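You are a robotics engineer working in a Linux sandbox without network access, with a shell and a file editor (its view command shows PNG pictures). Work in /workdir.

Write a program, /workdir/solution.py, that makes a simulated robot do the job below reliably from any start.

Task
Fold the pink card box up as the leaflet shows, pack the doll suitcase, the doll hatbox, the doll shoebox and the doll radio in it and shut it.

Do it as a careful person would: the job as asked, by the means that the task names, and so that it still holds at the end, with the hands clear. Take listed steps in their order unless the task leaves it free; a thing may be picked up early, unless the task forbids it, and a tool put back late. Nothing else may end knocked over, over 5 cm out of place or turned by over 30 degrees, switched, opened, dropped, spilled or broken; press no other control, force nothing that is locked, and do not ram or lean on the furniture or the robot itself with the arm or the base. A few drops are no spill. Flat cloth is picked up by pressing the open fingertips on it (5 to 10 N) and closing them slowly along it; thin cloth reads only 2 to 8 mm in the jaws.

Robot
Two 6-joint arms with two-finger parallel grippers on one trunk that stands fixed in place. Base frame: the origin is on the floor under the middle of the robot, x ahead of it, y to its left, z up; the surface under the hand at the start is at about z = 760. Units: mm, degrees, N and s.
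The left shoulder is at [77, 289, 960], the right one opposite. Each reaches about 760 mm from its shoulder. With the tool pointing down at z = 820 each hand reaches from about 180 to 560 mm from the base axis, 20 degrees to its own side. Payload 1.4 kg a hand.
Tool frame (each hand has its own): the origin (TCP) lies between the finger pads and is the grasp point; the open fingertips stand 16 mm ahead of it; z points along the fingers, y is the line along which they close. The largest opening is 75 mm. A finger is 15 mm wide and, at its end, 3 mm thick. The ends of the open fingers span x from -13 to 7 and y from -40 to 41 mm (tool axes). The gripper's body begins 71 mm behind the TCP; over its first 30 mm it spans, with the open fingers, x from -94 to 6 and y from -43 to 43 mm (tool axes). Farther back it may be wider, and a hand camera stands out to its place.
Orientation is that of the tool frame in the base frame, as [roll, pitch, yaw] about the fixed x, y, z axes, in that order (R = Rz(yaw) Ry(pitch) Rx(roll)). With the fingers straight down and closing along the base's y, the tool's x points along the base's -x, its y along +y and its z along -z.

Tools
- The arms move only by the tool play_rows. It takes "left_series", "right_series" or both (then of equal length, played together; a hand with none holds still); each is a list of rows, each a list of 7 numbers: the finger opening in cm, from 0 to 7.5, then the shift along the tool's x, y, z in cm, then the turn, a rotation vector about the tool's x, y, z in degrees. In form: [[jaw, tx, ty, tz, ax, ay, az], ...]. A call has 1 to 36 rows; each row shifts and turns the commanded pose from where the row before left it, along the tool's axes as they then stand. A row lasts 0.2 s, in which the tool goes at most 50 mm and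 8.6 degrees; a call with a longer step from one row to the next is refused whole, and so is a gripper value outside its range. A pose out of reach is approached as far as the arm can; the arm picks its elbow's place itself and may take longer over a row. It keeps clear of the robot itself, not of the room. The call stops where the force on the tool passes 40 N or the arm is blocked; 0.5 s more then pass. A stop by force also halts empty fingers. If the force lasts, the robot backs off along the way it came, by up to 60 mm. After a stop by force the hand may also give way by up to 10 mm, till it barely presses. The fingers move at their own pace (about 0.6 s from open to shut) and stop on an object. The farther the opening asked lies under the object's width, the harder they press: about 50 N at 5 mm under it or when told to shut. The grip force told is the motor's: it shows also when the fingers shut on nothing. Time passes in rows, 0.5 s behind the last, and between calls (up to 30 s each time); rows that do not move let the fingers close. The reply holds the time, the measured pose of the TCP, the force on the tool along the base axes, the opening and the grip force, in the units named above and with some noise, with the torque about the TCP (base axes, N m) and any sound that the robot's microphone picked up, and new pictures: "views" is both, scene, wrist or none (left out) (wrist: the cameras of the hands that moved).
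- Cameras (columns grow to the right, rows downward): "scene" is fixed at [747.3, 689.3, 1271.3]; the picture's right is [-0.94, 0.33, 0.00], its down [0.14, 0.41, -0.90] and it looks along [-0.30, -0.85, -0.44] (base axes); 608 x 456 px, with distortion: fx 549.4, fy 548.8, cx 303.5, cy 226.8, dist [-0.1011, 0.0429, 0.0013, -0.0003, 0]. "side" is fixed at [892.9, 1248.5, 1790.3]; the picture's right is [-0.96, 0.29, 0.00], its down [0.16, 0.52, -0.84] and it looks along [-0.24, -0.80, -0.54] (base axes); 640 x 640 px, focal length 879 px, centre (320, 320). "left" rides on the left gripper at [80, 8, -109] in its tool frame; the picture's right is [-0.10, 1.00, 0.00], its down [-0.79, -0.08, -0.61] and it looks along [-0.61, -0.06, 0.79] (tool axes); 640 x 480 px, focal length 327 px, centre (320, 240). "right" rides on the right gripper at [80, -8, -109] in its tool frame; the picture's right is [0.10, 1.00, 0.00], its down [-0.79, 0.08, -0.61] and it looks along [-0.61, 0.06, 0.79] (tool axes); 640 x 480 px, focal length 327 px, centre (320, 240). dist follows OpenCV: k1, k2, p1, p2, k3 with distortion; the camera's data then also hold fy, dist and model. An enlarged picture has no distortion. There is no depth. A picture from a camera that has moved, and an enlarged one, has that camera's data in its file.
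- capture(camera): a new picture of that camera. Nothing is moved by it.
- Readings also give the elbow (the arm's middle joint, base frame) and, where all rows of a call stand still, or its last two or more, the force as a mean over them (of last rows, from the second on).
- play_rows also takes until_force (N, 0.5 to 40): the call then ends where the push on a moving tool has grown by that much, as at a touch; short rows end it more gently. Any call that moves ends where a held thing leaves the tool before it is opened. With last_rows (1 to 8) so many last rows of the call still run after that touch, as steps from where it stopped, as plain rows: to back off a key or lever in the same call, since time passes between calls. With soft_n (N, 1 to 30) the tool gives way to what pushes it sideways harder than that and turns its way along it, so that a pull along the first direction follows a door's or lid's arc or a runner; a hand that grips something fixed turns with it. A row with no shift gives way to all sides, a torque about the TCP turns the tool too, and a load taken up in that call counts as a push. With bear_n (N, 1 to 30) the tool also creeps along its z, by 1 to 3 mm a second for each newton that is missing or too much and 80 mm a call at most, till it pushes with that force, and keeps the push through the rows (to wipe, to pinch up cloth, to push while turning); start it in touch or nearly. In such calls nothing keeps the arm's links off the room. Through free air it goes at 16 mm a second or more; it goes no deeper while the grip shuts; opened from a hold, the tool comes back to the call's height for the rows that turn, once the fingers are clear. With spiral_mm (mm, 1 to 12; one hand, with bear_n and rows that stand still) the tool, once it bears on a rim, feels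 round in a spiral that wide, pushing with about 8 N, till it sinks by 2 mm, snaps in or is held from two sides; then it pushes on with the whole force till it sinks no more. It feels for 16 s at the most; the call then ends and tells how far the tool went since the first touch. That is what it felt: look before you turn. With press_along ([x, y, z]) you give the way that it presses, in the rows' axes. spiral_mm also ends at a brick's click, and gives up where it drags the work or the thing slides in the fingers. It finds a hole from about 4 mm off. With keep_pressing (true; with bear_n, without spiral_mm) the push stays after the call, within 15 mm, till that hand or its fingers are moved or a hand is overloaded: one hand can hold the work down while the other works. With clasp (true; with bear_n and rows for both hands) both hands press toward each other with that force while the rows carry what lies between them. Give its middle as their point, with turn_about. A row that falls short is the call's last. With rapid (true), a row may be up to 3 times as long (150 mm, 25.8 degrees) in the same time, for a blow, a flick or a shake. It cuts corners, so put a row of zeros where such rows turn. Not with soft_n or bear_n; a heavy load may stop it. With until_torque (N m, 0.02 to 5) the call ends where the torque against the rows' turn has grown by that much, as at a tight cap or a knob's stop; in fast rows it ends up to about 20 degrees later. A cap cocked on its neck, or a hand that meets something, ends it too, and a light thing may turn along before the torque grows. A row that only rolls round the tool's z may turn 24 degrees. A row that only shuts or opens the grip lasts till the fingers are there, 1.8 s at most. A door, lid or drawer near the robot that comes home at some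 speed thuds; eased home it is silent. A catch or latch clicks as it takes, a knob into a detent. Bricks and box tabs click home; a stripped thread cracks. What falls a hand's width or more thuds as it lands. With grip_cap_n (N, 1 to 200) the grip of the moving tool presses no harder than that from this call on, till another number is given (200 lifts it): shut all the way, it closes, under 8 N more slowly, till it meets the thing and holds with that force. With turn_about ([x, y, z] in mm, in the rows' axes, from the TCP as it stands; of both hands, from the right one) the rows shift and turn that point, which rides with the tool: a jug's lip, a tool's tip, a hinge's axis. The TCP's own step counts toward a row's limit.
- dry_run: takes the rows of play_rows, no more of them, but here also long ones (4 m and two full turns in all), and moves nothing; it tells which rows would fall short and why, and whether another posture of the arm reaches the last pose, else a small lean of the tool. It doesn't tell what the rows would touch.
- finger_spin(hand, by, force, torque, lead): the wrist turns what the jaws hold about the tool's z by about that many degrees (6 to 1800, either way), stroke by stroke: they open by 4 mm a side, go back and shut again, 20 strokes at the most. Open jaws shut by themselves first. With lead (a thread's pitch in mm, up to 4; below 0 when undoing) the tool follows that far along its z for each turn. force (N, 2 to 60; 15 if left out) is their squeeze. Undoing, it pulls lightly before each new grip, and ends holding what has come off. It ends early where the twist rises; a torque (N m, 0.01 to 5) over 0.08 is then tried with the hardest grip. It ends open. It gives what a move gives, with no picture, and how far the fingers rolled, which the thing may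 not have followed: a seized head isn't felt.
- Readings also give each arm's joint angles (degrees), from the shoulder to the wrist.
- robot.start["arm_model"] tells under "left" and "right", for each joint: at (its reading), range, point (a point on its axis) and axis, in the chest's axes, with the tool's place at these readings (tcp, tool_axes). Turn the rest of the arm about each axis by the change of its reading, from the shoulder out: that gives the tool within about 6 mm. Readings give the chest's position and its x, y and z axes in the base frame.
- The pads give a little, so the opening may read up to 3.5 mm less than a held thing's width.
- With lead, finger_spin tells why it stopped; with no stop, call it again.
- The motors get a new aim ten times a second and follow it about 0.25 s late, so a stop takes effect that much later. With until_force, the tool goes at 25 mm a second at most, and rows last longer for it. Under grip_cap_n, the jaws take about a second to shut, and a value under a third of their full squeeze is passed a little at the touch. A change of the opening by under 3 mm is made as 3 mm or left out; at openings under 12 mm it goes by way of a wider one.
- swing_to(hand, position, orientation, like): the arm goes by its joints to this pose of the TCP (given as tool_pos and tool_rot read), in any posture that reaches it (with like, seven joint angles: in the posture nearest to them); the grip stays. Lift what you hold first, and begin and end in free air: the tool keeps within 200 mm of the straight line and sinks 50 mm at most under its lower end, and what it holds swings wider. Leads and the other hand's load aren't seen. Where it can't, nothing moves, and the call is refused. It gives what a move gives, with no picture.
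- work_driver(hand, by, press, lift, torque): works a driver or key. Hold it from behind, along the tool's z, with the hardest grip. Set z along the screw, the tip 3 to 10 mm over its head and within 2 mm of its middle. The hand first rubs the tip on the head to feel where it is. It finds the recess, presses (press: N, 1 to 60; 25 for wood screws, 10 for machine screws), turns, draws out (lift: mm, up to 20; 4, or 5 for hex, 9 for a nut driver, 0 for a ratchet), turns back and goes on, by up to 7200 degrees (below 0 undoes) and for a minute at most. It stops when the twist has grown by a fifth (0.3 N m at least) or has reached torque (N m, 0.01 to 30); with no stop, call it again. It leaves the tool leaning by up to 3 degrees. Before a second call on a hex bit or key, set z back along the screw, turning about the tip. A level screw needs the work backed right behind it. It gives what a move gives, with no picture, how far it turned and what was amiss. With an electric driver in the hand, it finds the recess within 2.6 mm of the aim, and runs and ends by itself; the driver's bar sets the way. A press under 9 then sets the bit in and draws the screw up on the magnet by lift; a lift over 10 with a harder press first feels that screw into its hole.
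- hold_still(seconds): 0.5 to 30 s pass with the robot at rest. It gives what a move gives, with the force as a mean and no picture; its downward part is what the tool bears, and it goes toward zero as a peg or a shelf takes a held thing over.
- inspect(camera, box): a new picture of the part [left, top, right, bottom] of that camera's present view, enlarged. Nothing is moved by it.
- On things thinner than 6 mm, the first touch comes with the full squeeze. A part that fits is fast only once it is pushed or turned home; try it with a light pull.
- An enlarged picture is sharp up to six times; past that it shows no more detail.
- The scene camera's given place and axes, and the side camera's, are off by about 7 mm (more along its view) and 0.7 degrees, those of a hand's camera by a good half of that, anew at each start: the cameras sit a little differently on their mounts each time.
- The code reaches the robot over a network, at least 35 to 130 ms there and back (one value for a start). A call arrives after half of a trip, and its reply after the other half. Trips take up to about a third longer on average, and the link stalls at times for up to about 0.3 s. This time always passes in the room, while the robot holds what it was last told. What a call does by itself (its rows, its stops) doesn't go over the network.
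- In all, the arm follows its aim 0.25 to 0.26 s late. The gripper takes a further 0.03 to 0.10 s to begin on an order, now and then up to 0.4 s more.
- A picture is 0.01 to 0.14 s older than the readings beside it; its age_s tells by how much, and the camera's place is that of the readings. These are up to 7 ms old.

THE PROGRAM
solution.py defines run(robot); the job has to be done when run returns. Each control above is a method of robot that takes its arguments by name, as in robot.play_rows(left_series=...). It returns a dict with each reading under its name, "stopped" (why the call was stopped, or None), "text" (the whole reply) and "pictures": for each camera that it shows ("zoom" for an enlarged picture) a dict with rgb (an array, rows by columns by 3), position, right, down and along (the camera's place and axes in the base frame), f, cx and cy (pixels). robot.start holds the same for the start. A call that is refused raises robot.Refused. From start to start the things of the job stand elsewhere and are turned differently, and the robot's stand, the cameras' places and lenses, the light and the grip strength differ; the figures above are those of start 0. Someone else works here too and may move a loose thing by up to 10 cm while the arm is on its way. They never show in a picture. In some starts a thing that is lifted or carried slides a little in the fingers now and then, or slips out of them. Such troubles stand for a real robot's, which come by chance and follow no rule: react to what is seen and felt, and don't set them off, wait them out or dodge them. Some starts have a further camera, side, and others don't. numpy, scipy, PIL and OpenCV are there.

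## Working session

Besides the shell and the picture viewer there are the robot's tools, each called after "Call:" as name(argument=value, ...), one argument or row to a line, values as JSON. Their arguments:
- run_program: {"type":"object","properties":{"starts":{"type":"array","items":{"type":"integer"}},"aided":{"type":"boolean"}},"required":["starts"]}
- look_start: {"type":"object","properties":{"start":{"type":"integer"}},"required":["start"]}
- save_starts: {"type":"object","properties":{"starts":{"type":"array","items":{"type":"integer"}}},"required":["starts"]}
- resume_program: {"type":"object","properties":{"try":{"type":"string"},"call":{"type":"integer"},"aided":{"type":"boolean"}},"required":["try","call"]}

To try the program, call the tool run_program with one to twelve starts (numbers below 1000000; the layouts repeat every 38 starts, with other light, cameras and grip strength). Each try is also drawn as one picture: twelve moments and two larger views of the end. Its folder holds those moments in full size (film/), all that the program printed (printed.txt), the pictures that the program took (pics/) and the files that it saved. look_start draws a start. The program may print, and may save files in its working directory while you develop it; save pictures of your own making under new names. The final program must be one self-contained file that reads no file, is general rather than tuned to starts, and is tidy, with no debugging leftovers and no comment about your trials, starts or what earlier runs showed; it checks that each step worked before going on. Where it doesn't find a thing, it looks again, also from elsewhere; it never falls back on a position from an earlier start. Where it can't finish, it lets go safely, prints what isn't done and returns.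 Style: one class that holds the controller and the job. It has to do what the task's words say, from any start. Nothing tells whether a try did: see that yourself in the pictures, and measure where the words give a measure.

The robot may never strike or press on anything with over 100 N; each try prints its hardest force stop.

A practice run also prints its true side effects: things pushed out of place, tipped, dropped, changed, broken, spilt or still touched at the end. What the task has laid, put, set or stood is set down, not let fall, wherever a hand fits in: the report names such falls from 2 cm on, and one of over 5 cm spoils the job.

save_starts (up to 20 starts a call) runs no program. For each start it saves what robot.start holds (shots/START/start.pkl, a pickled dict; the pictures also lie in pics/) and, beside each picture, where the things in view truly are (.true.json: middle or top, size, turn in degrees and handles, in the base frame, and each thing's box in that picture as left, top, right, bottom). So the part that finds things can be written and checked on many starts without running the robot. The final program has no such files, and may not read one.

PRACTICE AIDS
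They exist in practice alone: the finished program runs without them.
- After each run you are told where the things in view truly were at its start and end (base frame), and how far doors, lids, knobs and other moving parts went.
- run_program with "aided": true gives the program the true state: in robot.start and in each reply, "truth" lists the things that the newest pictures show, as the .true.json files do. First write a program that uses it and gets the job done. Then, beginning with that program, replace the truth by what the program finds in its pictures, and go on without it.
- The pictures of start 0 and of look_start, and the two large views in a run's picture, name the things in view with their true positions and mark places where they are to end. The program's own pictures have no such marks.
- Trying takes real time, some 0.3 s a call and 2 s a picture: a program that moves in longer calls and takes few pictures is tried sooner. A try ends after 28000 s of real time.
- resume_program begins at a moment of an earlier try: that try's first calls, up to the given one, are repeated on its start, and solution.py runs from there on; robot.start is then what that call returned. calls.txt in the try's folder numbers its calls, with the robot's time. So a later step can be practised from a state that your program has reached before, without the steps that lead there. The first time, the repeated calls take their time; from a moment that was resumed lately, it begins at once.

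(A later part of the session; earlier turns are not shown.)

```bash
cd /workdir; cat src/a_geom.py
```

```text
"""Folds the pink card box, packs the four doll things in it and shuts it.

Lengths are in mm, angles in degrees. The box frame has its origin on the table under the middle of the
box's bottom, x to the box's right, y toward its lid and z up.
"""
from copy import copy
from functools import lru_cache, reduce
from itertools import permutations, product
from types import SimpleNamespace

import cv2
import numpy as np
from scipy import ndimage
from scipy.spatial.transform import Rotation

TABLE = 760.0
X, Y, Z = np.eye(3)


def turn(vector):
    """Rotation matrices of rotation vectors."""
    vector = np.asarray(vector, float)
    return Rotation.from_rotvec(vector.reshape(-1, 3), degrees=True).as_matrix().reshape(vector.shape + (3,))


def about(axis, angle):
    """Rotation matrices of angles about one axis."""
    cross = np.cross(np.eye(3), axis)
    return np.eye(3) + np.multiply.outer(sin(angle), cross) + np.multiply.outer(1 - cos(angle), cross @ cross)


def turn_of(matrix):
    return Rotation.from_matrix(matrix).as_rotvec(degrees=True)


def apply(matrix, vector):
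    return (matrix @ np.asarray(vector, float)[..., None])[..., 0]


def unit(vector):
    return vector / np.maximum(np.linalg.norm(vector, axis=-1, keepdims=True), 1e-9)


def sin(angle):
    return np.sin(np.radians(angle))


def cos(angle):
    return np.cos(np.radians(angle))


def atan2(y, x):
    return np.degrees(np.arctan2(y, x))


def acos(value):
    return np.degrees(np.arccos(np.clip(value, -1, 1)))


def varied(move, **changes):
    return SimpleNamespace(**vars(move) | changes)


def variant(move, number):
    """One of a move's variants."""
    return varied(move, **{name: value[number] for name, value in vars(move).items()
                           if isinstance(value, np.ndarray) and len(value) == len(move.merit)})


# ---------------------------------------------------------------- the arms

SIDE = {'left': 1, 'right': -1}
OTHER = {'left': 'right', 'right': 'left'}
LIMITS = np.array([[-148, 173], [-88, 118], [2, 175], [-88, 88], [2, 178], [-118, 118.]])
FLANGE = np.array([[0, 0, 1], [0, 1, 0], [-1, 0, 0.]])
DOWN = np.diag([-1., 1, -1])
UPPER, FORE, WRIST, HAND = 264.0, 252.24, 74.0, np.array([44, 0, 166.3])
FORE_BEND, TIP = 13.76, np.array([.75, 0, 15.5])
STIFFNESS = np.array([80, 80, 80, 10, 10, 10.])
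MOUNT = {hand: (np.array([[-.0976 * s, .9952, 0], [-.787, -.0772 * s, -.6122], [-.6093, -.0597 * s, .7907]]).T,
                np.array([80, 7.8 * s, -109.4])) for hand, s in SIDE.items()}


def arm_foot(hand):
    return np.array([60, 300. * SIDE[hand], 960])


def chain(hand, q):
    """The tool's place and axes, and a point on and the direction of each joint's axis."""
    q, s = np.asarray(q, float), SIDE[hand]
    plane = about(Z, -s * q[..., 0])
    out, across = plane[..., 0], plane[..., 1]
    slope = q[..., 1] + q[..., 2] - 90
    pitch = slope + q[..., 3]
    points = [arm_foot(hand) + 0 * out]
    for length, dip in ((20, 0 * slope), (UPPER, q[..., 1] - 90), (FORE, slope - FORE_BEND), (WRIST, pitch)):
        points.append(points[-1] + length * (cos(dip)[..., None] * out - sin(dip)[..., None] * Z))
    wrist = plane @ about(Y, pitch)
    axes = wrist @ about(Z, s * (q[..., 4] - 90)) @ about(X, -s * q[..., 5]) @ FLANGE
    directions = [-s * plane[..., 2], across, across, across, s * wrist[..., 2], -s * axes[..., 2]]
    return points[-1] + axes @ HAND, axes, np.stack(points + points[-1:], -2), np.stack(directions, -2)


def forward(hand, q):
    return chain(hand, q)[:2]


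def inverse(hand, place, axes):
    """Joint angles for tool poses, and how far they stay inside the arm's reach and limits."""
    s = SIDE[hand]
    wrist = place - axes @ HAND - arm_foot(hand)
    far = np.hypot(wrist[..., 0], wrist[..., 1])
    east, north = wrist[..., :1] / far[..., None], wrist[..., 1:2] / far[..., None]
    out, across, up = east * axes[..., 0, :] + north * axes[..., 1, :], east * axes[..., 1, :] - north * axes[..., 0, :], axes[..., 2, :]
    level = np.hypot(out[..., 2], up[..., 2]) + 1e-9
    ahead, down = out[..., 2] / level, -up[..., 2] / level
    r, z = far - 20 - WRIST * ahead, wrist[..., 2] + WRIST * down
    span = np.hypot(r, z)
    elbow = 180 + FORE_BEND - acos((UPPER ** 2 + FORE ** 2 - span ** 2) / (2 * UPPER * FORE))
    shoulder = 90 - atan2(z, r) - acos((UPPER ** 2 + span ** 2 - FORE ** 2) / (2 * UPPER * span))
    roll = atan2(across[..., 0] / level, -down * out[..., 0] - ahead * up[..., 0])
    q = np.stack([-s * atan2(wrist[..., 1], wrist[..., 0]), shoulder, elbow, atan2(down, ahead) - shoulder - elbow + 90,
                  90 + s * atan2(across[..., 2], level), -s * roll], -1)
    room = np.minimum(q - LIMITS[:, 0], LIMITS[:, 1] - q).min(-1)
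    return q, np.minimum(room, UPPER + FORE - span)


def jacobian(hand, q, point):
    """Metres that a point of the tool goes for a radian of each joint."""
    _, _, points, directions = chain(hand, q)
    return np.cross(directions, point - points) / 1000


def finger_points(side, opening):
    """Corners of slices through one finger, in the tool frame."""
    slices = ((15.5, -5, 2.2), (8, -13, 3.6), (0, -22, 5), (-13, -39, 7), (-26, -58, 12), (-45, -95, 20), (-65, -95, 23))
    return np.array([[[x, side * (opening / 2 + y), z] for x, y in ((6.5, 0), (6.5, thick), (back, thick), (back, 0))]
                     for z, back, thick in slices])


def finger_tip(side, opening):
    return TIP + np.multiply.outer(side * opening / 2, Y)


@lru_cache(64)
def hand_balls(opening):
    """Balls [x, y, z, radius] that outline the hand, in the tool frame."""
    balls = []
    for side in (1, -1):
        slices = finger_points(side, opening)
        for upper, lower in zip(slices[:-1], slices[1:]):
            for u in (0, .5):
                a, b, c, d = upper + u * (lower - upper)
                count = int((a[0] - d[0]) / 9) + 2
                balls += [[*p, 0] for p in np.r_[np.linspace(a, d, count), np.linspace(b, c, count)]]
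    balls += [[x, y, -80, 15] for x in np.linspace(-82, -8, 5) for y in np.linspace(-30, 30, 4)]
    balls += [[-44, 0, z, 33] for z in (-110, -135, -166)]
    balls += [[x, 0, -124, 14] for x in (0, 20, 40, 60)] + [[90, 0, -117, 27]]
    return np.array(balls)


def link_balls(points, directions, side):
    """Balls that outline the wrist with its motor, the forearm and the upper arm."""
    shares = [(3, 0, 42), (3, .5, 38), (3, 1, 38)] + [(k, u, 44) for k in (1, 2) for u in (.4, .6, .8)] + \
             [(2, 0, 52), (2, .2, 50)]
    centres = [points[..., k, :] * (1 - u) + points[..., k + 1, :] * u for k, u, _ in shares]
    centres += [points[..., 4, :] + side * out * directions[..., 4, :] for out in (45, 70)]
    return np.stack(centres, -2), np.array([radius for _, _, radius in shares] + [38, 38.])


def foremost(axes, direction, depth=99.):
    """The point of a finger's pad that lies farthest in a direction, among those near its lowest point."""
    x, z = [6.5, 6.5, -5, -13, -22, -39], [-20, 15.5, 15.5, 8, 0, -13]
    share = np.linspace(0, 5, 61)
    outline = np.c_[np.interp(share, range(6), x), 0 * share, np.interp(share, range(6), z)]
    placed = outline @ np.swapaxes(axes, -1, -2)
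    near = placed[..., 2] <= placed[..., 2].min(-1, keepdims=True) + depth
    return outline[np.where(near, placed @ direction, -np.inf).argmax(-1)]


# The largest parts of a hand, for rough checks: [x, y, z, radius].
BULK = np.array([[-44, 0, -90, 55], [90, 0, -117, 37], [-44, 0, -170, 50], [-40, 0, -35, 20]])
# How far each ball of an arm may be off when the fingertips are where they should be.
LOOSE = np.r_[np.clip(.06 * (15.5 - hand_balls(0)[:, 2]), 0, 8), [8] * 13]


# ---------------------------------------------------------------- the box

def box_panels():
    """name: parent, a point on the crease, its direction, the outline (anticlockwise), its cut edges."""
    def mirror(outline):
        return [(-x, y) for x, y in outline][::-1]

    def both(half):
        return half + mirror(half)

    panels = {
        'base': (None, (0, 0), (1, 0), both([(96.5, -71.5), (96.5, 71.5)]), []),
        'front': ('base', (0, -71.5), (-1, 0), both([(98, -119.5), (98, -71.5)]), [0, 2]),
        'top': ('front', (0, -119.5), (-1, 0), both([(93.5, -126.4), (93.5, -119.5)]), []),
        'inner': ('top', (0, -126.4), (-1, 0), both([(90.4, -172.9), (93.5, -126.4)]), [0, 2]),
        'back': ('base', (0, 71.5), (1, 0), both([(96.3, 71.5), (96.3, 119.5)]), [0, 2]),
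        'lid': ('back', (0, 119.5), (1, 0), both([(92, 119.5), (92, 253.2)]), []),
        'flap': ('lid', (0, 253.2), (1, 0), both([(87, 253.2), (75.3, 293.5)]), [0, 1, 2])}
    for tag, s in (('R', 1), ('L', -1)):
        for name, parent, point, axis, outline, cuts in (
                ('side', 'base', (96.5, 0), (0, -1), [(96.5, -68.3), (144.6, -68.3), (144.6, 68.3), (96.5, 68.3)], [1]),
                ('ear', 'side' + tag, (0, -68.3), (-1, 0),
                 [(99.6, -68.3), (99.6, -128.3), (132.8, -128.3), (142.9, -108), (142.9, -68.3)], [0, 1, 2, 3]),
                ('rear', 'side' + tag, (0, 68.3), (1, 0),
                 [(99.6, 68.3), (142.9, 68.3), (142.9, 104), (132.8, 124), (99.6, 124)], [1, 2, 3, 4]),
                ('wing', 'lid', (92, 0), (0, -1),
                 [(92, 125), (99, 126), (107, 131), (115.5, 141), (124, 153), (132, 170), (132, 231.4), (92, 247)],
                 [1, 2, 3, 4, 5, 6])):
            if s < 0:
                outline, cuts = mirror(outline), [(len(outline) - 2 - i) % len(outline) for i in cuts]
            panels[name + tag] = (parent, (s * point[0], point[1]), (axis[0], s * axis[1]), outline, cuts)
    return {name: (parent, np.array([*point, 1.5]), np.array([*axis, 0.]), np.array(outline, float), cuts)
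            for name, (parent, point, axis, outline, cuts) in panels.items()}


PANELS = box_panels()
NAMES = list(PANELS)
NUMBER = {name: k for k, name in enumerate(NAMES)}
TORQUE = 190.0  # N mm that it takes to fold a long crease
MIDDLE, RIM = ((-60, -55), (60, 55)), ((-30, -68), (30, -67))


def carriers(name):
    """The panels whose creases move this one."""
    return [name] + carriers(PANELS[name][0]) if PANELS[name][0] else []


CARRIED = np.array([[other in carriers(name) for other in NAMES] for name in NAMES])


def panel_frames(angles):
    """Turn and shift that take each panel from the flat blank to its place in the box frame."""
    turns = turn(np.array([panel[2] for panel in PANELS.values()]) * np.asarray(angles)[:, None])
    axes, shifts = [np.eye(3)], [np.zeros(3)]
    for k, (parent, point, *_) in list(enumerate(PANELS.values()))[1:]:
        axes.append(axes[NUMBER[parent]] @ turns[k])
        shifts.append(axes[NUMBER[parent]] @ (point - turns[k] @ point) + shifts[NUMBER[parent]])
    return np.array(axes), np.array(shifts)


def edge_samples(step=4):
    """Rows [panel, x, y, outward x, outward y] along the blank's cut edges."""
    rows = []
    for k, (name, (_, _, _, outline, cuts)) in enumerate(PANELS.items()):
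        edges = [(outline[i], outline[(i + 1) % len(outline)]) for i in cuts]
        if name == 'base':
            for x0, x1 in ((34.5, 71.1), (-71.1, -34.5)):
                edges += [((x0, -62.8), (x1, -62.8)), ((x1, -67.5), (x0, -67.5))]
        if name == 'inner':
            edges += [((x0, y), (x1, y)) for x0, x1, y in ((-90.4, -71, -172.9), (-68, -38, -175.7), (-35, 35, -172.9),
                                                           (38, 68, -175.7), (71, 90.4, -172.9))]
        for a, b in np.array(edges, float).reshape(-1, 2, 2):
            count, along = max(1, int(np.linalg.norm(b - a) / step)), unit(b - a)
            rows += [[k, *(a + (b - a) * (i + .5) / count), along[1], -along[0]] for i in range(count)]
    return np.array(rows)


EDGES = edge_samples()


def outside(name, flat):
    """How far points of the flat blank lie outside a panel's outline (below zero: inside)."""
    outline = PANELS[name][3]
    along = unit(np.roll(outline, -1, 0) - outline)
    normals = np.c_[along[:, 1], -along[:, 0]]
    return (flat[..., :2] @ normals.T - (outline * normals).sum(1)).max(-1)


def card_samples(step=18):
    """Rows [panel, x, y] spread over the blank."""
    rows = []
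    for k, (name, (*_, outline, _)) in enumerate(PANELS.items()):
        lines = [np.linspace(low, high, int((high - low) / step) + 2) for low, high in zip(outline.min(0), outline.max(0))]
        grid = np.array(list(product(*lines)))
        rows += [[k, *point] for point in (*grid[outside(name, grid) < .1], *outline)]
    return np.unique(rows, axis=0)


CARD = card_samples()


def card_points(frames):
    k = CARD[:, 0].astype(int)
    return apply(frames[0][k], np.c_[CARD[:, 1:], 0 * k + 1.5]) + frames[1][k]


def tilted(frames, angle):
    """The panels' frames when the box rides on its front edge."""
    swing, edge = about(X, angle), -73 * Y
    return swing @ frames[0], (frames[1] - edge) @ swing.T + edge


def panel_gap(frames, name, points):
    """Distance of points of the box frame from a panel."""
    k = NUMBER[name]
    flat = (points - frames[1][k]) @ frames[0][k]
    beside, above = outside(name, flat), abs(flat[..., 2] - 1.5) - 1.5
    return np.hypot(np.maximum(beside, 0), np.maximum(above, 0)) + np.minimum(np.maximum(beside, above), 0)


def card_between(frames, eye, points, own, upto=.995):
    """Whether the ray from the eye to each point meets a panel other than its own."""
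    met = np.zeros(len(points), bool)
    for k, name in enumerate(NAMES):
        start = (eye - frames[1][k]) @ frames[0][k]
        ray = (points - eye) @ frames[0][k]
        share = (1.5 - start[2]) / np.where(abs(ray[:, 2]) < 1e-9, 1e-9, ray[:, 2])
        met |= (outside(name, start + share[:, None] * ray) < 0) & (share > 0) & (share < upto) & (own != k)
    return met


# ---------------------------------------------------------------- the room

CELL, CORNER, CELLS = 5, np.array([0, -800, TABLE]), np.array([220, 290, 80])
GROUND = np.stack(np.meshgrid(*map(np.arange, CELLS[:2]), 0, indexing='ij'), -1)[:, :, 0] * CELL + CORNER
LEVELS = (0, 12, 25, 45, 70, 100, 140, 190, 250, 330)
BEAM = np.array([[-120, -435, 792], [178, 435, 862]])


def cells(points):
    """Indices of the room's grid for points of the base frame."""
    return tuple(np.clip((points[..., i] - CORNER[i]) / CELL + .5, 0, CELLS[i] - 1).astype(np.intp) for i in range(points.shape[-1]))


def inside(mask):
    """How far each cell of the ground lies inside a mask."""
    return CELL * cv2.distanceTransform(np.uint8(mask), cv2.DIST_L2, 5).clip(0, 200)


def distance_field(heights):
    """Each cell's distance from the beam that carries the arms and from things of these heights on the table."""
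    z = CELL * np.arange(CELLS[2], dtype=np.float32)
    beside = np.linalg.norm(GROUND[..., :2] - np.clip(GROUND[..., :2], *BEAM[:, :2]), axis=-1).astype(np.float32)
    squares = beside[..., None] ** 2 + np.float32(z - np.clip(z, *BEAM[:, 2] - TABLE)) ** 2
    for lower, upper in zip(LEVELS[:-1], LEVELS[1:]):
        squares = np.minimum(squares, inside(heights <= lower)[..., None] ** 2 + np.maximum(z - upper, 0) ** 2)
    return np.sqrt(squares)


def in_room(poses, points):
    """Where points of the box frame lie in the base frame, for each of many poses of the box."""
    places = np.tensordot(about(Z, poses[:, 2]), points, ([2], [-1]))
    return np.moveaxis(places, 1, -1) + np.c_[poses[:, :2], 0 * poses[:, 0] + TABLE].reshape(-1, *[1] * (points.ndim - 1), 3)


# ---------------------------------------------------------------- pictures

def project(picture, points):
    """Pixels of points given in the camera's axes."""
    x, y = (points[..., i] / np.maximum(points[..., 2], 1) for i in (0, 1))
    if picture.get('dist') is not None:
        k1, k2, p1, p2, k3 = picture['dist']
        r2 = np.minimum(x * x + y * y, 1.5)
        gain = 1 + k1 * r2 + k2 * r2 ** 2 + k3 * r2 ** 3
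        x, y = x * gain + 2 * p1 * x * y + p2 * (r2 + 2 * x * x), y * gain + p1 * (r2 + 2 * y * y) + 2 * p2 * x * y
    return np.stack([picture['f'] * x + picture['cx'], picture.get('fy', picture['f']) * y + picture['cy']], -1)


def told_camera(picture):
    u, _, v = np.linalg.svd(np.array([picture['right'], picture['down'], picture['along']], float).T)
    return u @ v, np.array(picture['position'], float)


def sample(image, pixels):
    pixels = pixels.astype(np.float32)
    return cv2.remap(image, pixels[..., 0], pixels[..., 1], cv2.INTER_LINEAR, borderMode=cv2.BORDER_REPLICATE)


def fingertip(picture, guess, reach=30):
    """The pixel of a dark finger's apex near a guess, or None."""
    zoom, (x0, y0) = 4, (guess - reach).astype(int)
    grey = picture['rgb'][y0:y0 + int(2.4 * reach), x0:x0 + 2 * reach].max(2).astype(np.float32)
    grey = cv2.GaussianBlur(cv2.resize(grey, None, fx=zoom, fy=zoom, interpolation=cv2.INTER_CUBIC), (0, 0), 2)
    level = (np.percentile(grey, 2) + np.percentile(grey, 60)) / 2
    for _ in range(2):
        dark = cv2.morphologyEx((grey < level).astype(np.uint8), cv2.MORPH_OPEN, np.ones((9, 9), np.uint8))
        _, labels, stats, _ = cv2.connectedComponentsWithStats(dark)
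        rooted = [k for k in np.unique(labels[-1]) if k]
        if not rooted:
            return None
        rows, columns = np.nonzero(labels == max(rooted, key=lambda k: stats[k, 4]))
        top = rows.min()
        if not 3 * zoom <= top < len(grey) - 6 * zoom:
            return None
        middle = columns[rows < top + 3 * zoom].mean()
        j = int(middle)
        level = (grey[top + 3 * zoom:top + 5 * zoom, j].mean()
                 + np.median(grey[max(0, top - 5 * zoom):top - 2 * zoom, max(0, j - 8):j + 8])) / 2
    return np.array([x0 + (middle + .5) / zoom - .5, y0 + top / zoom - .5])
```

```bash
cd /workdir; cat src/b_core.py
```

```text
# The estimate: the box's x, y and yaw; its creases; for each arm the joint offsets, the camera's mount and the
# foot's place; each fixed camera's error; and the play of the joints in the newest picture.
BOX, CREASES = np.arange(3), np.arange(3, 18)
ARM = {'left': np.arange(18, 35), 'right': np.arange(35, 52)}
FIXED = {'scene': np.arange(52, 58), 'side': np.arange(58, 64)}
PLAY = np.arange(64, 70)
PARK = {'left': np.array([-25, -5, 95, 70, 90, 0.]), 'right': np.array([-10, -5, 95, 70, 90, 0.])}
PLAY_SPREAD = np.array([.12, .06, .06, .1, .1, .1])


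ITEMS = {'suitcase': ((60, 48, 18), 180), 'hatbox': ((44, 44, 18), 275), 'shoebox': ((50, 30, 18), 48), 'radio': ((52, 30, 17), 0)}


class Trouble(Exception):
    """A step can't be done."""


class OutOfReach(Trouble):
    """A step can't be done where the box stands."""


class BoxJob:
    def __init__(self, robot):
        self.robot, self.reply = robot, robot.start
        self.random = np.random.default_rng(0)
        self.x = np.zeros(70)
        spread = np.r_[15, 15, 2, [.2] * 15, ([2] * 6 + [4, 4, 9] + [.5] * 3 + [5, 5, 3, .2, .2]) * 2,
                       [7, 7, 12, .7, .7, .7] * 2, PLAY_SPREAD]
        self.P = np.diag(spread ** 2)
        self.aim = {hand: forward(hand, self.reading(hand)) for hand in SIDE}
        self.goal = {hand: self.reading(hand) for hand in SIDE}
        self.jaw = {hand: 75.0 for hand in SIDE}
        self.drag = {hand: np.array([.25, .55, .5, .38, .38, .35]) for hand in SIDE}
        self.force = {hand: np.zeros(3) for hand in SIDE}
        self.field = self.table = self.hold = None
        self.items = {}

    # ------------------------------------------------------------ where things are

    def reading(self, hand):
        return np.array(self.reply[hand + '_joint angles'], float)[[0, 1, 3, 4, 5, 6]]

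    def opening(self, hand):
        return float(self.reply[hand + '_grip_width'])

    def angle(self, name):
        return self.x[CREASES[NUMBER[name]]]

    def angles(self, **changes):
        angles = self.x[CREASES]
        for name, angle in changes.items():
            angles[NUMBER[name]] = angle
        return angles

    def shape(self, anchor='base', **changes):
        """The panels' frames after these changes of the creases, if one panel stays where it is."""
        (turns, shifts), (old_turns, old_shifts) = panel_frames(self.angles(**changes)), panel_frames(self.angles())
        k = NUMBER[anchor]
        back = old_turns[k] @ turns[k].T
        return back @ turns, (shifts - shifts[k]) @ back.T + old_shifts[k]

    def supposing(self, pose=None, **creases):
        """A stand-in for planning, in which the box has another pose or shape."""
        job = copy(self)
        job.x, job.hold = self.x.copy(), None
        job.x[CREASES], job.x[BOX] = self.angles(**creases), self.x[BOX] if pose is None else pose
        return job

    def box_frame(self, x=None):
        x = self.x if x is None else x
        return about(Z, x[2]), np.array([x[0], x[1], TABLE])

    def arm_frame(self, hand, x=None):
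        """Turn and shift from the frame in which an arm's joints are reckoned to the box frame."""
        x = self.x if x is None else x
        axes, origin = self.box_frame(x)
        error = x[ARM[hand]]
        tilt = turn([*error[15:], 0])
        return axes.T @ tilt, axes.T @ (arm_foot(hand) - tilt @ arm_foot(hand) + error[12:15] - origin)

    def tool(self, hand, q=None, x=None):
        """The tool's true place and axes in the box frame, at these joint readings."""
        x = self.x if x is None else x
        axes, shift = self.arm_frame(hand, x)
        place, tool = forward(hand, (self.reading(hand) if q is None else q) + x[ARM[hand][:6]])
        return place @ axes.T + shift, axes @ tool

    def joints(self, hand, place, tool):
        """The joint readings that put the tool at poses of the box frame, and the room left in reach."""
        axes, shift = self.arm_frame(hand)
        q, room = inverse(hand, (place - shift) @ axes, axes.T @ tool)
        q = q - self.x[ARM[hand][:6]]
        return q, np.minimum(room, np.minimum(q - LIMITS[:, 0], LIMITS[:, 1] - q).min(-1))

    def mount(self, hand, x):
        axes, place = MOUNT[hand]
        return axes @ turn(x[ARM[hand][9:12]]), place + axes @ x[ARM[hand][6:9]]

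    def camera(self, picture, x):
        """A picture's camera in the box frame."""
        name = picture['name']
        if name in SIDE:
            place, tool = self.tool(name, picture['joints'][name] + x[PLAY], x)
            axes, offset = self.mount(name, x)
            return tool @ axes, place + tool @ offset
        (axes, place), (box, origin) = picture['told'], self.box_frame(x)
        return box.T @ axes @ turn(x[FIXED[name][3:]]), box.T @ (place + axes @ x[FIXED[name][:3]] - origin)

    def arm_balls(self, hand, q, opening):
        """Centres (box frame) and radii of the balls that outline an arm."""
        axes, shift = self.arm_frame(hand)
        place, tool, points, directions = chain(hand, q + self.x[ARM[hand][:6]])
        balls, (links, radii) = hand_balls(round(opening)), link_balls(points, directions, SIDE[hand])
        centres = np.concatenate([place[..., None, :] + balls[:, :3] @ np.swapaxes(tool, -1, -2), links], -2)
        return centres @ axes.T + shift, np.r_[balls[:, 3], radii]

    # ------------------------------------------------------------ seeing

    def shoot(self, name, box=None):
        if box is None:
            return self.develop(name, self.robot.capture(camera=name)['pictures'][name])
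        return self.develop(name, self.robot.inspect(camera=name, box=[int(v) for v in box])['pictures']['zoom'])

    def develop(self, name, picture):
        image = cv2.GaussianBlur(picture['rgb'].astype(np.float32), (0, 0), .6)
        return dict(picture, name=name, image=image, told=told_camera(picture),
                    joints={hand: self.reading(hand) for hand in SIDE},
                    openings={hand: self.opening(hand) for hand in SIDE})

    def arm_mask(self, picture, x):
        """The pixels that the arms may cover."""
        axes, eye = self.camera(picture, x)
        mask = np.zeros(picture['rgb'].shape[:2], np.uint8)
        for hand in SIDE:
            q, opening = picture['joints'][hand], picture['openings'][hand]
            place, tool = self.tool(hand, q, x)
            own = hand == picture['name']
            for side in (1, -1):
                seen = (finger_points(side, opening) @ tool.T + place - eye) @ axes
                for piece in np.concatenate([seen[:-1], seen[1:]], 1):
                    if piece[:, 2].min() > 10:
                        cv2.fillConvexPoly(mask, cv2.convexHull(np.int32(project(picture, piece))), 1)
            centres, radii = self.arm_balls(hand, q, opening)
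            for centre, radius in zip((centres - eye) @ axes, radii):
                if radius > 0 and centre[2] > 2 * radius and not (own and radius > 15):
                    cv2.circle(mask, np.int32(project(picture, centre)).tolist(),
                               int(1.3 * radius * picture['f'] / centre[2]), 1, -1)
        return cv2.dilate(mask, np.ones((9, 9), np.uint8))

    def edge_marks(self, picture, x, reach, mask):
        """Finds the card's cut edges near where the estimate x puts them."""
        axes, eye = self.camera(picture, x)
        frames = panel_frames(x[CREASES])
        k = EDGES[:, 0].astype(int)
        turns, shifts = frames[0][k], frames[1][k]
        normal = turns[:, :, 2]
        facing = (normal * unit(eye - apply(turns, np.c_[EDGES[:, 1:3], 0 * k + 1.5]) - shifts)).sum(1)
        flat = np.c_[EDGES[:, 1:3], np.where(facing > 0, 3., 0.)]
        points, outward = apply(turns, flat) + shifts, apply(turns[:, :, :2], EDGES[:, 3:5])

        def pixel(p):
            return project(picture, (p - eye) @ axes)

        at = pixel(points)
        along = unit(pixel(points + np.cross(normal, outward)) - at)
        across = np.c_[along[:, 1], -along[:, 0]]
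        across *= np.sign((across * (pixel(points + outward) - at)).sum(1))[:, None]
        cut = ((pixel(points - 3 * normal * np.sign(facing)[:, None]) - at) * across).sum(1)
        use = (abs(facing) > .2) & ((points - eye) @ axes[:, 2] > 30) & (at > 3).all(1) & \
              (at < np.array(mask.shape[::-1]) - 4).all(1)
        use &= ~card_between(frames, eye, points - 2 * outward, k) & ~card_between(frames, eye, points, k)
        use &= (cut > 1.5) | (k == 0) | ~card_between(frames, eye, points + 2.5 * outward, k, 9)
        use[use] = mask[at[use, 1].astype(int), at[use, 0].astype(int)] == 0
        if not use.any():
            return None
        k, flat, at, along, across = k[use], flat[use], at[use], along[use], across[use]
        steps = np.arange(-reach - 4, reach + 4.01, .5)
        grid = at[:, None] + steps[:, None] * across[:, None]
        colour = sum(sample(picture['image'], grid + j * along[:, None]) for j in (-1, 0, 1)) / 3
        pink = colour[..., 0] - colour[..., 1]
        fall, inside = pink[:, 6:-10] - pink[:, 10:-6], pink[:, 2:-14]
        good = (inside > .14 * colour[:, 2:-14, 0]) & (inside > 14) & \
               (np.minimum(pink[:, 11:-5], pink[:, 13:-3]) < .72 * inside) & (sample(mask, grid)[:, 12:-4] == 0)
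        score = np.where(good, fall / np.maximum(inside, 1), 0)
        peak = (score >= np.roll(score, 1, 1)) & (score > np.roll(score, -1, 1)) & (score > .16)
        peak[:, [0, -1]] = False
        weight = np.where(peak, np.minimum(score, .4) * np.exp(-.5 * (steps[8:-8] / (.8 * reach)) ** 2), 0)
        found, best = weight.max(1) > 0, np.clip(weight.argmax(1), 1, fall.shape[1] - 2)
        a, b, c = (fall[np.arange(len(k)), best + j] for j in (-1, 0, 1))
        offset = steps[8:-8][best] + .5 * np.clip(.5 * (a - c) / np.minimum(a - 2 * b + c, -1e-6), -1, 1)
        return dict(panel=k[found], flat=flat[found], across=across[found], sought=k,
                    pixel=(at + offset[:, None] * across)[found])

    def edge_misses(self, picture, x, marks):
        """How far the estimate x misses the marks, in pixels, and how that changes with x."""
        axes, eye = self.camera(picture, x)
        turns, shifts = panel_frames(x[CREASES])
        k = marks['panel']
        points = apply(turns[k], marks['flat']) + shifts[k]

        def miss(p):
            return ((project(picture, (p - eye) @ axes) - marks['pixel']) * marks['across']).sum(1)

        misses = miss(points)
        slope = np.stack([miss(points + .01 * e) - misses for e in (X, Y, Z)], 1) / .01
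        by_camera = -np.c_[slope, np.radians(np.cross(points - eye, slope))]
        name = picture['name']
        free = np.r_[BOX, ARM[name], PLAY] if name in SIDE else np.r_[BOX, FIXED[name]]
        J = np.zeros((len(k), len(x)))
        for i in free:
            moved_axes, moved_eye = self.camera(picture, x + .01 * (np.arange(len(x)) == i))
            change = moved_axes @ axes.T
            J[:, i] = by_camera @ np.r_[moved_eye - eye, np.degrees(change[[2, 0, 1], [1, 2, 0]])] / .01
        for j, (_, point, axis, *_) in enumerate(PANELS.values()):
            swing = np.cross(turns[j] @ axis, points - turns[j] @ point - shifts[j])
            J[:, CREASES[j]] = np.radians((slope * swing).sum(1)) * CARRIED[k, j]
        return misses, J

    def fit(self, picture, x, reaches, mask):
        """Fits the estimate to a picture, beginning at x. Gives a score, the estimate, its information and the marks."""
        known = np.linalg.inv(self.P)
        for reach in reaches:
            marks = self.edge_marks(picture, x, reach, mask)
            if marks is None or len(marks['panel']) < 8:
                return -np.inf, x, known, None
            misses, J = self.edge_misses(picture, x, marks)
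            for scale in np.maximum(.6, reach / np.array([3, 5, 7, 9])):
                weight = .25 / (1 + (misses / scale) ** 2) ** 2 / scale ** 2
                information = known + J.T * weight @ J
                step = -np.linalg.solve(information, J.T @ (weight * misses) + known @ (x - self.x))
                x, misses = x + step, misses + J @ step
        marks['misses'] = misses
        return np.exp(-misses ** 2).sum() - (x - self.x) @ known @ (x - self.x), x, information, marks

    def study(self, picture, tries=1):
        """Takes a picture's edges into the estimate."""
        self.forget(PLAY, PLAY_SPREAD)
        self.x[PLAY] = 0
        if picture['name'] in SIDE and picture['openings'][picture['name']] > 30:
            self.study_fingers(picture)
        mask = self.arm_mask(picture, self.x)
        starts = [self.x] + list(self.random.multivariate_normal(self.x, self.P * .6, tries - 1))
        reaches = (20, 12, 6, 3, 3) if tries > 1 else (10, 6, 3, 3)
        _, x, information, marks = max((self.fit(picture, x, reaches, mask) for x in starts), key=lambda fit: fit[0])
        if marks is not None:
            self.x, self.P = x, np.linalg.inv(information)
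        return marks

    def study_fingers(self, picture):
        """The fingertips in a hand's own picture tell where its camera sits."""
        hand = picture['name']

        def pixels(x):
            axes, place = self.mount(hand, x)
            tips = np.array([[7, side * (picture['openings'][hand] / 2 + 1.3), 13.2] for side in (1, -1)])
            return project(picture, (tips - place) @ axes).ravel()

        tips = [fingertip(picture, guess + [0, 4]) for guess in pixels(self.x).reshape(2, 2)]
        if all(tip is not None for tip in tips):
            self.measure(lambda x: pixels(x) - np.ravel(tips), ARM[hand][6:12], 1.0)

    def measure(self, miss, free, spread):
        """Takes a measurement into the estimate, unless it is too unlikely."""
        misses = np.atleast_1d(miss(self.x))
        J = np.zeros((len(misses), len(self.x)))
        for i in free:
            J[:, i] = (miss(self.x + .01 * (np.arange(len(self.x)) == i)) - misses) / .01
        expected = J @ self.P @ J.T + spread ** 2 * np.eye(len(misses))
        if misses @ np.linalg.solve(expected, misses) > 12 + 2 * len(misses):
            return False
        gain = self.P @ J.T @ np.linalg.inv(expected)
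        self.x, self.P = self.x - gain @ misses, self.P - gain @ expected @ gain.T
        return True

    def forget(self, which, spread):
        self.P[which], self.P[:, which] = 0, 0
        self.P[which, which] = np.square(spread)

    def doubt(self, which, spread):
        self.P[which, which] += np.square(spread)

    # ------------------------------------------------------------ keeping clear

    def card_gaps(self, centres, radii, frames, skip):
        """The least distance of balls from the table and from each panel."""
        gaps = {'table': (centres[..., 2] - radii).min(-1)}
        columns, radii = np.moveaxis(centres, -1, 0).astype(np.float32, 'C'), np.float32(radii)
        for k, name in enumerate(NAMES):
            if name not in skip:
                corners = PANELS[name][3] @ frames[0][k][:, :2].T + frames[1][k]
                middle, half = np.float32([(corners.max(0) + corners.min(0)) / 2, np.ptp(corners, axis=0) / 2 + 3])
                beyond = reduce(np.maximum, [abs(columns[i] - middle[i]) - half[i] for i in range(3)]) - radii
                near = beyond < 20
                beyond[near] = panel_gap(frames, name, centres[near]) - np.broadcast_to(radii, near.shape)[near]
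                gaps[name] = beyond.min(-1)
        return gaps

    def gaps(self, hand, q, opening, frames=None, skip=(), other=None):
        """The arm's least distance from the table, the card, the things around and the other arm."""
        centres, radii = self.arm_balls(hand, q, opening)
        fingers, radii = radii == 0, radii + LOOSE
        gaps = self.card_gaps(centres, radii, frames or panel_frames(self.angles()), skip)
        axes, origin = self.box_frame()
        world = centres @ axes.T + origin
        around = self.field[cells(world)] - radii
        gaps['room'] = around[..., ~fingers if 'low things' in skip else slice(None)].min(-1)
        for name, pose in self.items.items():
            if name not in skip:
                size = np.array(ITEMS[name][0])
                beyond = abs((world - [*pose[:2], TABLE + 4 + size[2] / 2]) @ about(Z, pose[2])) - size / 2
                gaps[name] = (reduce(np.maximum, np.moveaxis(beyond, -1, 0)) - radii).min(-1)
        if 'arm' not in skip:
            other = (self.reading(OTHER[hand]), self.jaw[OTHER[hand]]) if other is None else other
            gaps['arm'] = self.apart(hand, q, opening, *other)
        return gaps

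    def apart(self, hand, q, opening, other_q, other_opening):
        """The least distance between the arms."""
        (mine, radii), (theirs, _) = self.arm_balls(hand, q, opening), self.arm_balls(OTHER[hand], other_q, other_opening)
        big = (radii > 0) | (np.arange(len(radii)) % 9 == 0)
        mine, theirs, radii = np.float32(mine[..., big, :]), np.float32(theirs[..., big, :]), np.float32(radii + LOOSE)[big]
        squares = (mine ** 2).sum(-1)[..., None] + (theirs ** 2).sum(-1)[..., None, :] - 2 * mine @ np.swapaxes(theirs, -1, -2)
        return (np.sqrt(np.maximum(squares, 0)) - radii[:, None] - radii).min((-1, -2))

    def clearance(self, hand, q, opening, **options):
        return np.min(list(self.gaps(hand, q, opening, **options).values()), 0)

    def way_between(self, hand, start, end, opening, margin, other, tries):
        """Joint readings of a free way from start to end, through as few stops as can be found."""
        def free(a, b):
            q = np.linspace(a, b, int(abs(b - a).max() / 2.5) + 2)
            ease = np.minimum(abs(q - start).max(1) / 2 + ends[0], abs(q - end).max(1) / 2 + ends[1])
            return (self.clearance(hand, q, opening, other=other) >= np.minimum(margin, ease)).all()

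        ends = self.clearance(hand, np.array([start, end]), opening, other=other) - 1
        if self.apart(hand, end, opening, *other) < 3:
            return None
        if free(start, end):
            return [end]
        trees = [[[start]], [[end]]]
        for count in range(tries):
            tree, facing = trees[count % 2], trees[1 - count % 2]
            branch = tree[self.random.integers(len(tree))]
            stop = branch[-1] + self.random.random() * .5 * (facing[0][0] - branch[-1]) + \
                self.random.random() * (self.random.normal(size=6) * [10, 8, 12, 20, 20, 30] - [0, 15, 0, 0, 0, 0])
            stop = np.clip(stop, LIMITS[:, 0] + 6, LIMITS[:, 1] - 6)
            if inverse(hand, *forward(hand, stop))[1] < 3 or abs(inverse(hand, *forward(hand, stop))[0] - stop).max() > .1 \
                    or not free(branch[-1], stop):
                continue
            tree.append(branch + [stop])
            for rest in sorted(facing, key=lambda b: len(b) * 30 + abs(b[-1] - stop).max())[:3]:
                if free(stop, rest[-1]):
                    way = tree[-1] + rest[::-1]
                    return (way[::-1] if count % 2 else way)[1:]
        return None

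    # ------------------------------------------------------------ moving

    def note(self, reply):
        self.reply = reply

    def rows(self, hand, goals, jaws, extra=None):
        """Rows that lead the joints through these readings, with an allowance for their friction."""
        rows, last = [], self.goal[hand]
        for i, (goal, jaw) in enumerate(zip(goals, jaws)):
            order = goal + self.drag[hand] * np.clip((goal - last) / .06, -1, 1) + (0 if extra is None else extra[i])
            (place, axes), (old_place, old_axes) = forward(hand, order), self.aim[hand]
            swing = turn_of(old_axes.T @ axes)
            count = int(max(np.linalg.norm(place - old_place) / 48, np.linalg.norm(swing) / 8.4)) + 1
            for j in range(count):
                shift = (old_axes @ turn(swing * j / count)).T @ (place - old_place) / count
                rows.append([float(v) for v in (np.clip(jaw, 0, 75) / 10, *shift / 10, *swing / count)])
            self.aim[hand], last = (place, axes), goal
        self.goal[hand], self.jaw[hand] = last, float(jaws[-1])
        return rows

    def play(self, hand, goals, jaw=None, extra=None, **options):
        goals = np.reshape(goals, (-1, 6))
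        rows = self.rows(hand, goals, np.broadcast_to(self.jaw[hand] if jaw is None else jaw, len(goals)), extra)
        return all(self.send(hand, rows[i:i + 36], **options) for i in range(0, len(rows), 36))

    def send(self, hand, rows, **options):
        """Plays rows and tells whether they ran to their end. If not, the hand's goal is where it has got to."""
        self.note(self.robot.play_rows(**{hand + '_series': rows}, **options))
        if self.reply['stopped'] or 'out of reach' in self.reply['text']:
            self.aim[hand], self.goal[hand] = forward(hand, self.reading(hand)), self.reading(hand)
            self.force[hand] = np.zeros(3)
            return False
        return True

    def clamp(self, hand, jaw, force=200):
        """Moves the fingers alone, and gives the opening that they come to."""
        for _ in range(3):
            if self.send(hand, [[float(jaw) / 10, 0, 0, 0, 0, 0, 0]] * 2, grip_cap_n=force):
                break
        self.jaw[hand] = float(jaw)
        return self.opening(hand)

    def travel(self, hand, way, jaw):
        """Takes a hand through free air, by way of these joint readings."""
        stops = [self.reading(hand), *way]
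        goals = []
        for a, b in zip(stops[:-1], stops[1:]):
            places, axes = forward(hand, np.linspace(a, b, 9))
            length = np.linalg.norm(np.diff(places, axis=0), axis=1).max() * 8
            swing = np.linalg.norm(turn_of(np.swapaxes(axes[:-1], 1, 2) @ axes[1:]), axis=1).max() * 8
            count = int(max(length / 34, swing / 6)) + 2
            share = np.linspace(0, 1, count + 1)[1:, None]
            goals += list(a + (b - a) * (share - .1 * sin(360 * share)))
        return self.play(hand, goals, jaw)

    def line(self, hand, place, axes=None, step=8):
        """Joint readings along a straight line from the hand's goal to a pose of the box frame."""
        start, start_axes = self.tool(hand, self.goal[hand])
        swing = np.zeros(3) if axes is None else turn_of(axes @ start_axes.T)
        share = np.linspace(0, 1, int(max(np.linalg.norm(place - start), 2 * np.linalg.norm(swing)) / step) + 2)[1:, None]
        return self.joints(hand, start + share * (place - start), turn(share * swing) @ start_axes)[0]

    def push(self, hand, q, force, tip=(0, 0, 15)):
        """What to add to joint readings so that a point of the tool pushes with a force (box frame)."""
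        place, axes = forward(hand, q)
        lever = jacobian(hand, q, (place + axes @ np.array(tip, float))[..., None, :])
        return np.degrees(apply(lever, np.asarray(force, float) @ self.arm_frame(hand)[0]) / STIFFNESS)

    def follow(self, hand, places, axes=None, jaws=None, forces=0., tip=(0, 0, 15), step=4, **options):
        """Leads the tool through poses of the box frame, while a point of it pushes with these forces."""
        places = np.reshape(places, (-1, 3))
        last = (*self.tool(hand, self.goal[hand]), self.jaw[hand], self.force[hand])
        keys = zip(places, np.broadcast_to(last[1] if axes is None else axes, (len(places), 3, 3)),
                   np.broadcast_to(last[2] if jaws is None else jaws, len(places)), np.broadcast_to(forces, places.shape))
        path = []
        for key in keys:
            swing = turn_of(key[1] @ last[1].T)
            length = max(np.linalg.norm(key[0] - last[0]), 1.5 * np.linalg.norm(swing), abs(key[2] - last[2]) / 2)
            for u in np.linspace(0, 1, int(max(length / step, np.linalg.norm(key[3] - last[3]) / 4)) + 2)[1:]:
                path.append([turn(u * swing) @ last[1] if i == 1 else last[i] + u * (key[i] - last[i]) for i in range(4)])
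            last = key
        places, axes, jaws, forces = map(np.array, zip(*path))
        goals, self.force[hand] = self.joints(hand, places, axes)[0], forces[-1]
        return self.play(hand, goals, jaws, self.push(hand, goals, forces, tip), **options)

    def leans(self, most=60, count=6000):
        """Random tool axes that lean from straight down by no more than so much."""
        lean, bearing = most * np.sqrt(self.random.random(count)), self.random.uniform(0, 360, count)
        return turn(np.c_[cos(bearing), sin(bearing), 0 * lean] * lean[:, None]) @ \
            about(Z, self.random.uniform(0, 360, count)) @ DOWN

    # ------------------------------------------------------------ getting to know the arms

    def calibrate(self, hand, count=5):
        """Looks at the blank from several sides, so that the estimate learns the arm's errors."""
        axes = self.leans(55, 20000)
        places = self.random.uniform([-170, -140, 70], [170, 140, 170], (len(axes), 3))
        q, room = self.joints(hand, places, axes)
        eye, view = places + axes @ MOUNT[hand][1], axes @ MOUNT[hand][0] @ unit(Z - .25 * Y)
        spot = eye - view * (eye[:, 2:] / np.minimum(view[:, 2:], -.01))
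        q = q[(room > 7) & (view[:, 2] < -.5) & (abs(spot[:, 0]) < 80) & (abs(spot[:, 1] - 10) < 120)][:150]
        q = q[self.clearance(hand, q, 75) > 45]
        seen = []
        for i in range(count):
            weights = np.array([2, 1.5, 1, 1, 1.5, .6])
            if seen:
                k = np.min([np.linalg.norm((q - old) * weights, axis=1) for old in seen], 0).argmax()
            else:
                k = np.linalg.norm((q - self.reading(hand)) * weights, axis=1).argmin()
            seen.append(q[k])
            self.bring({hand: (q[k], 75)}, margin=35)
            self.study(self.shoot(hand), tries=10 if i < 3 else 1)
```

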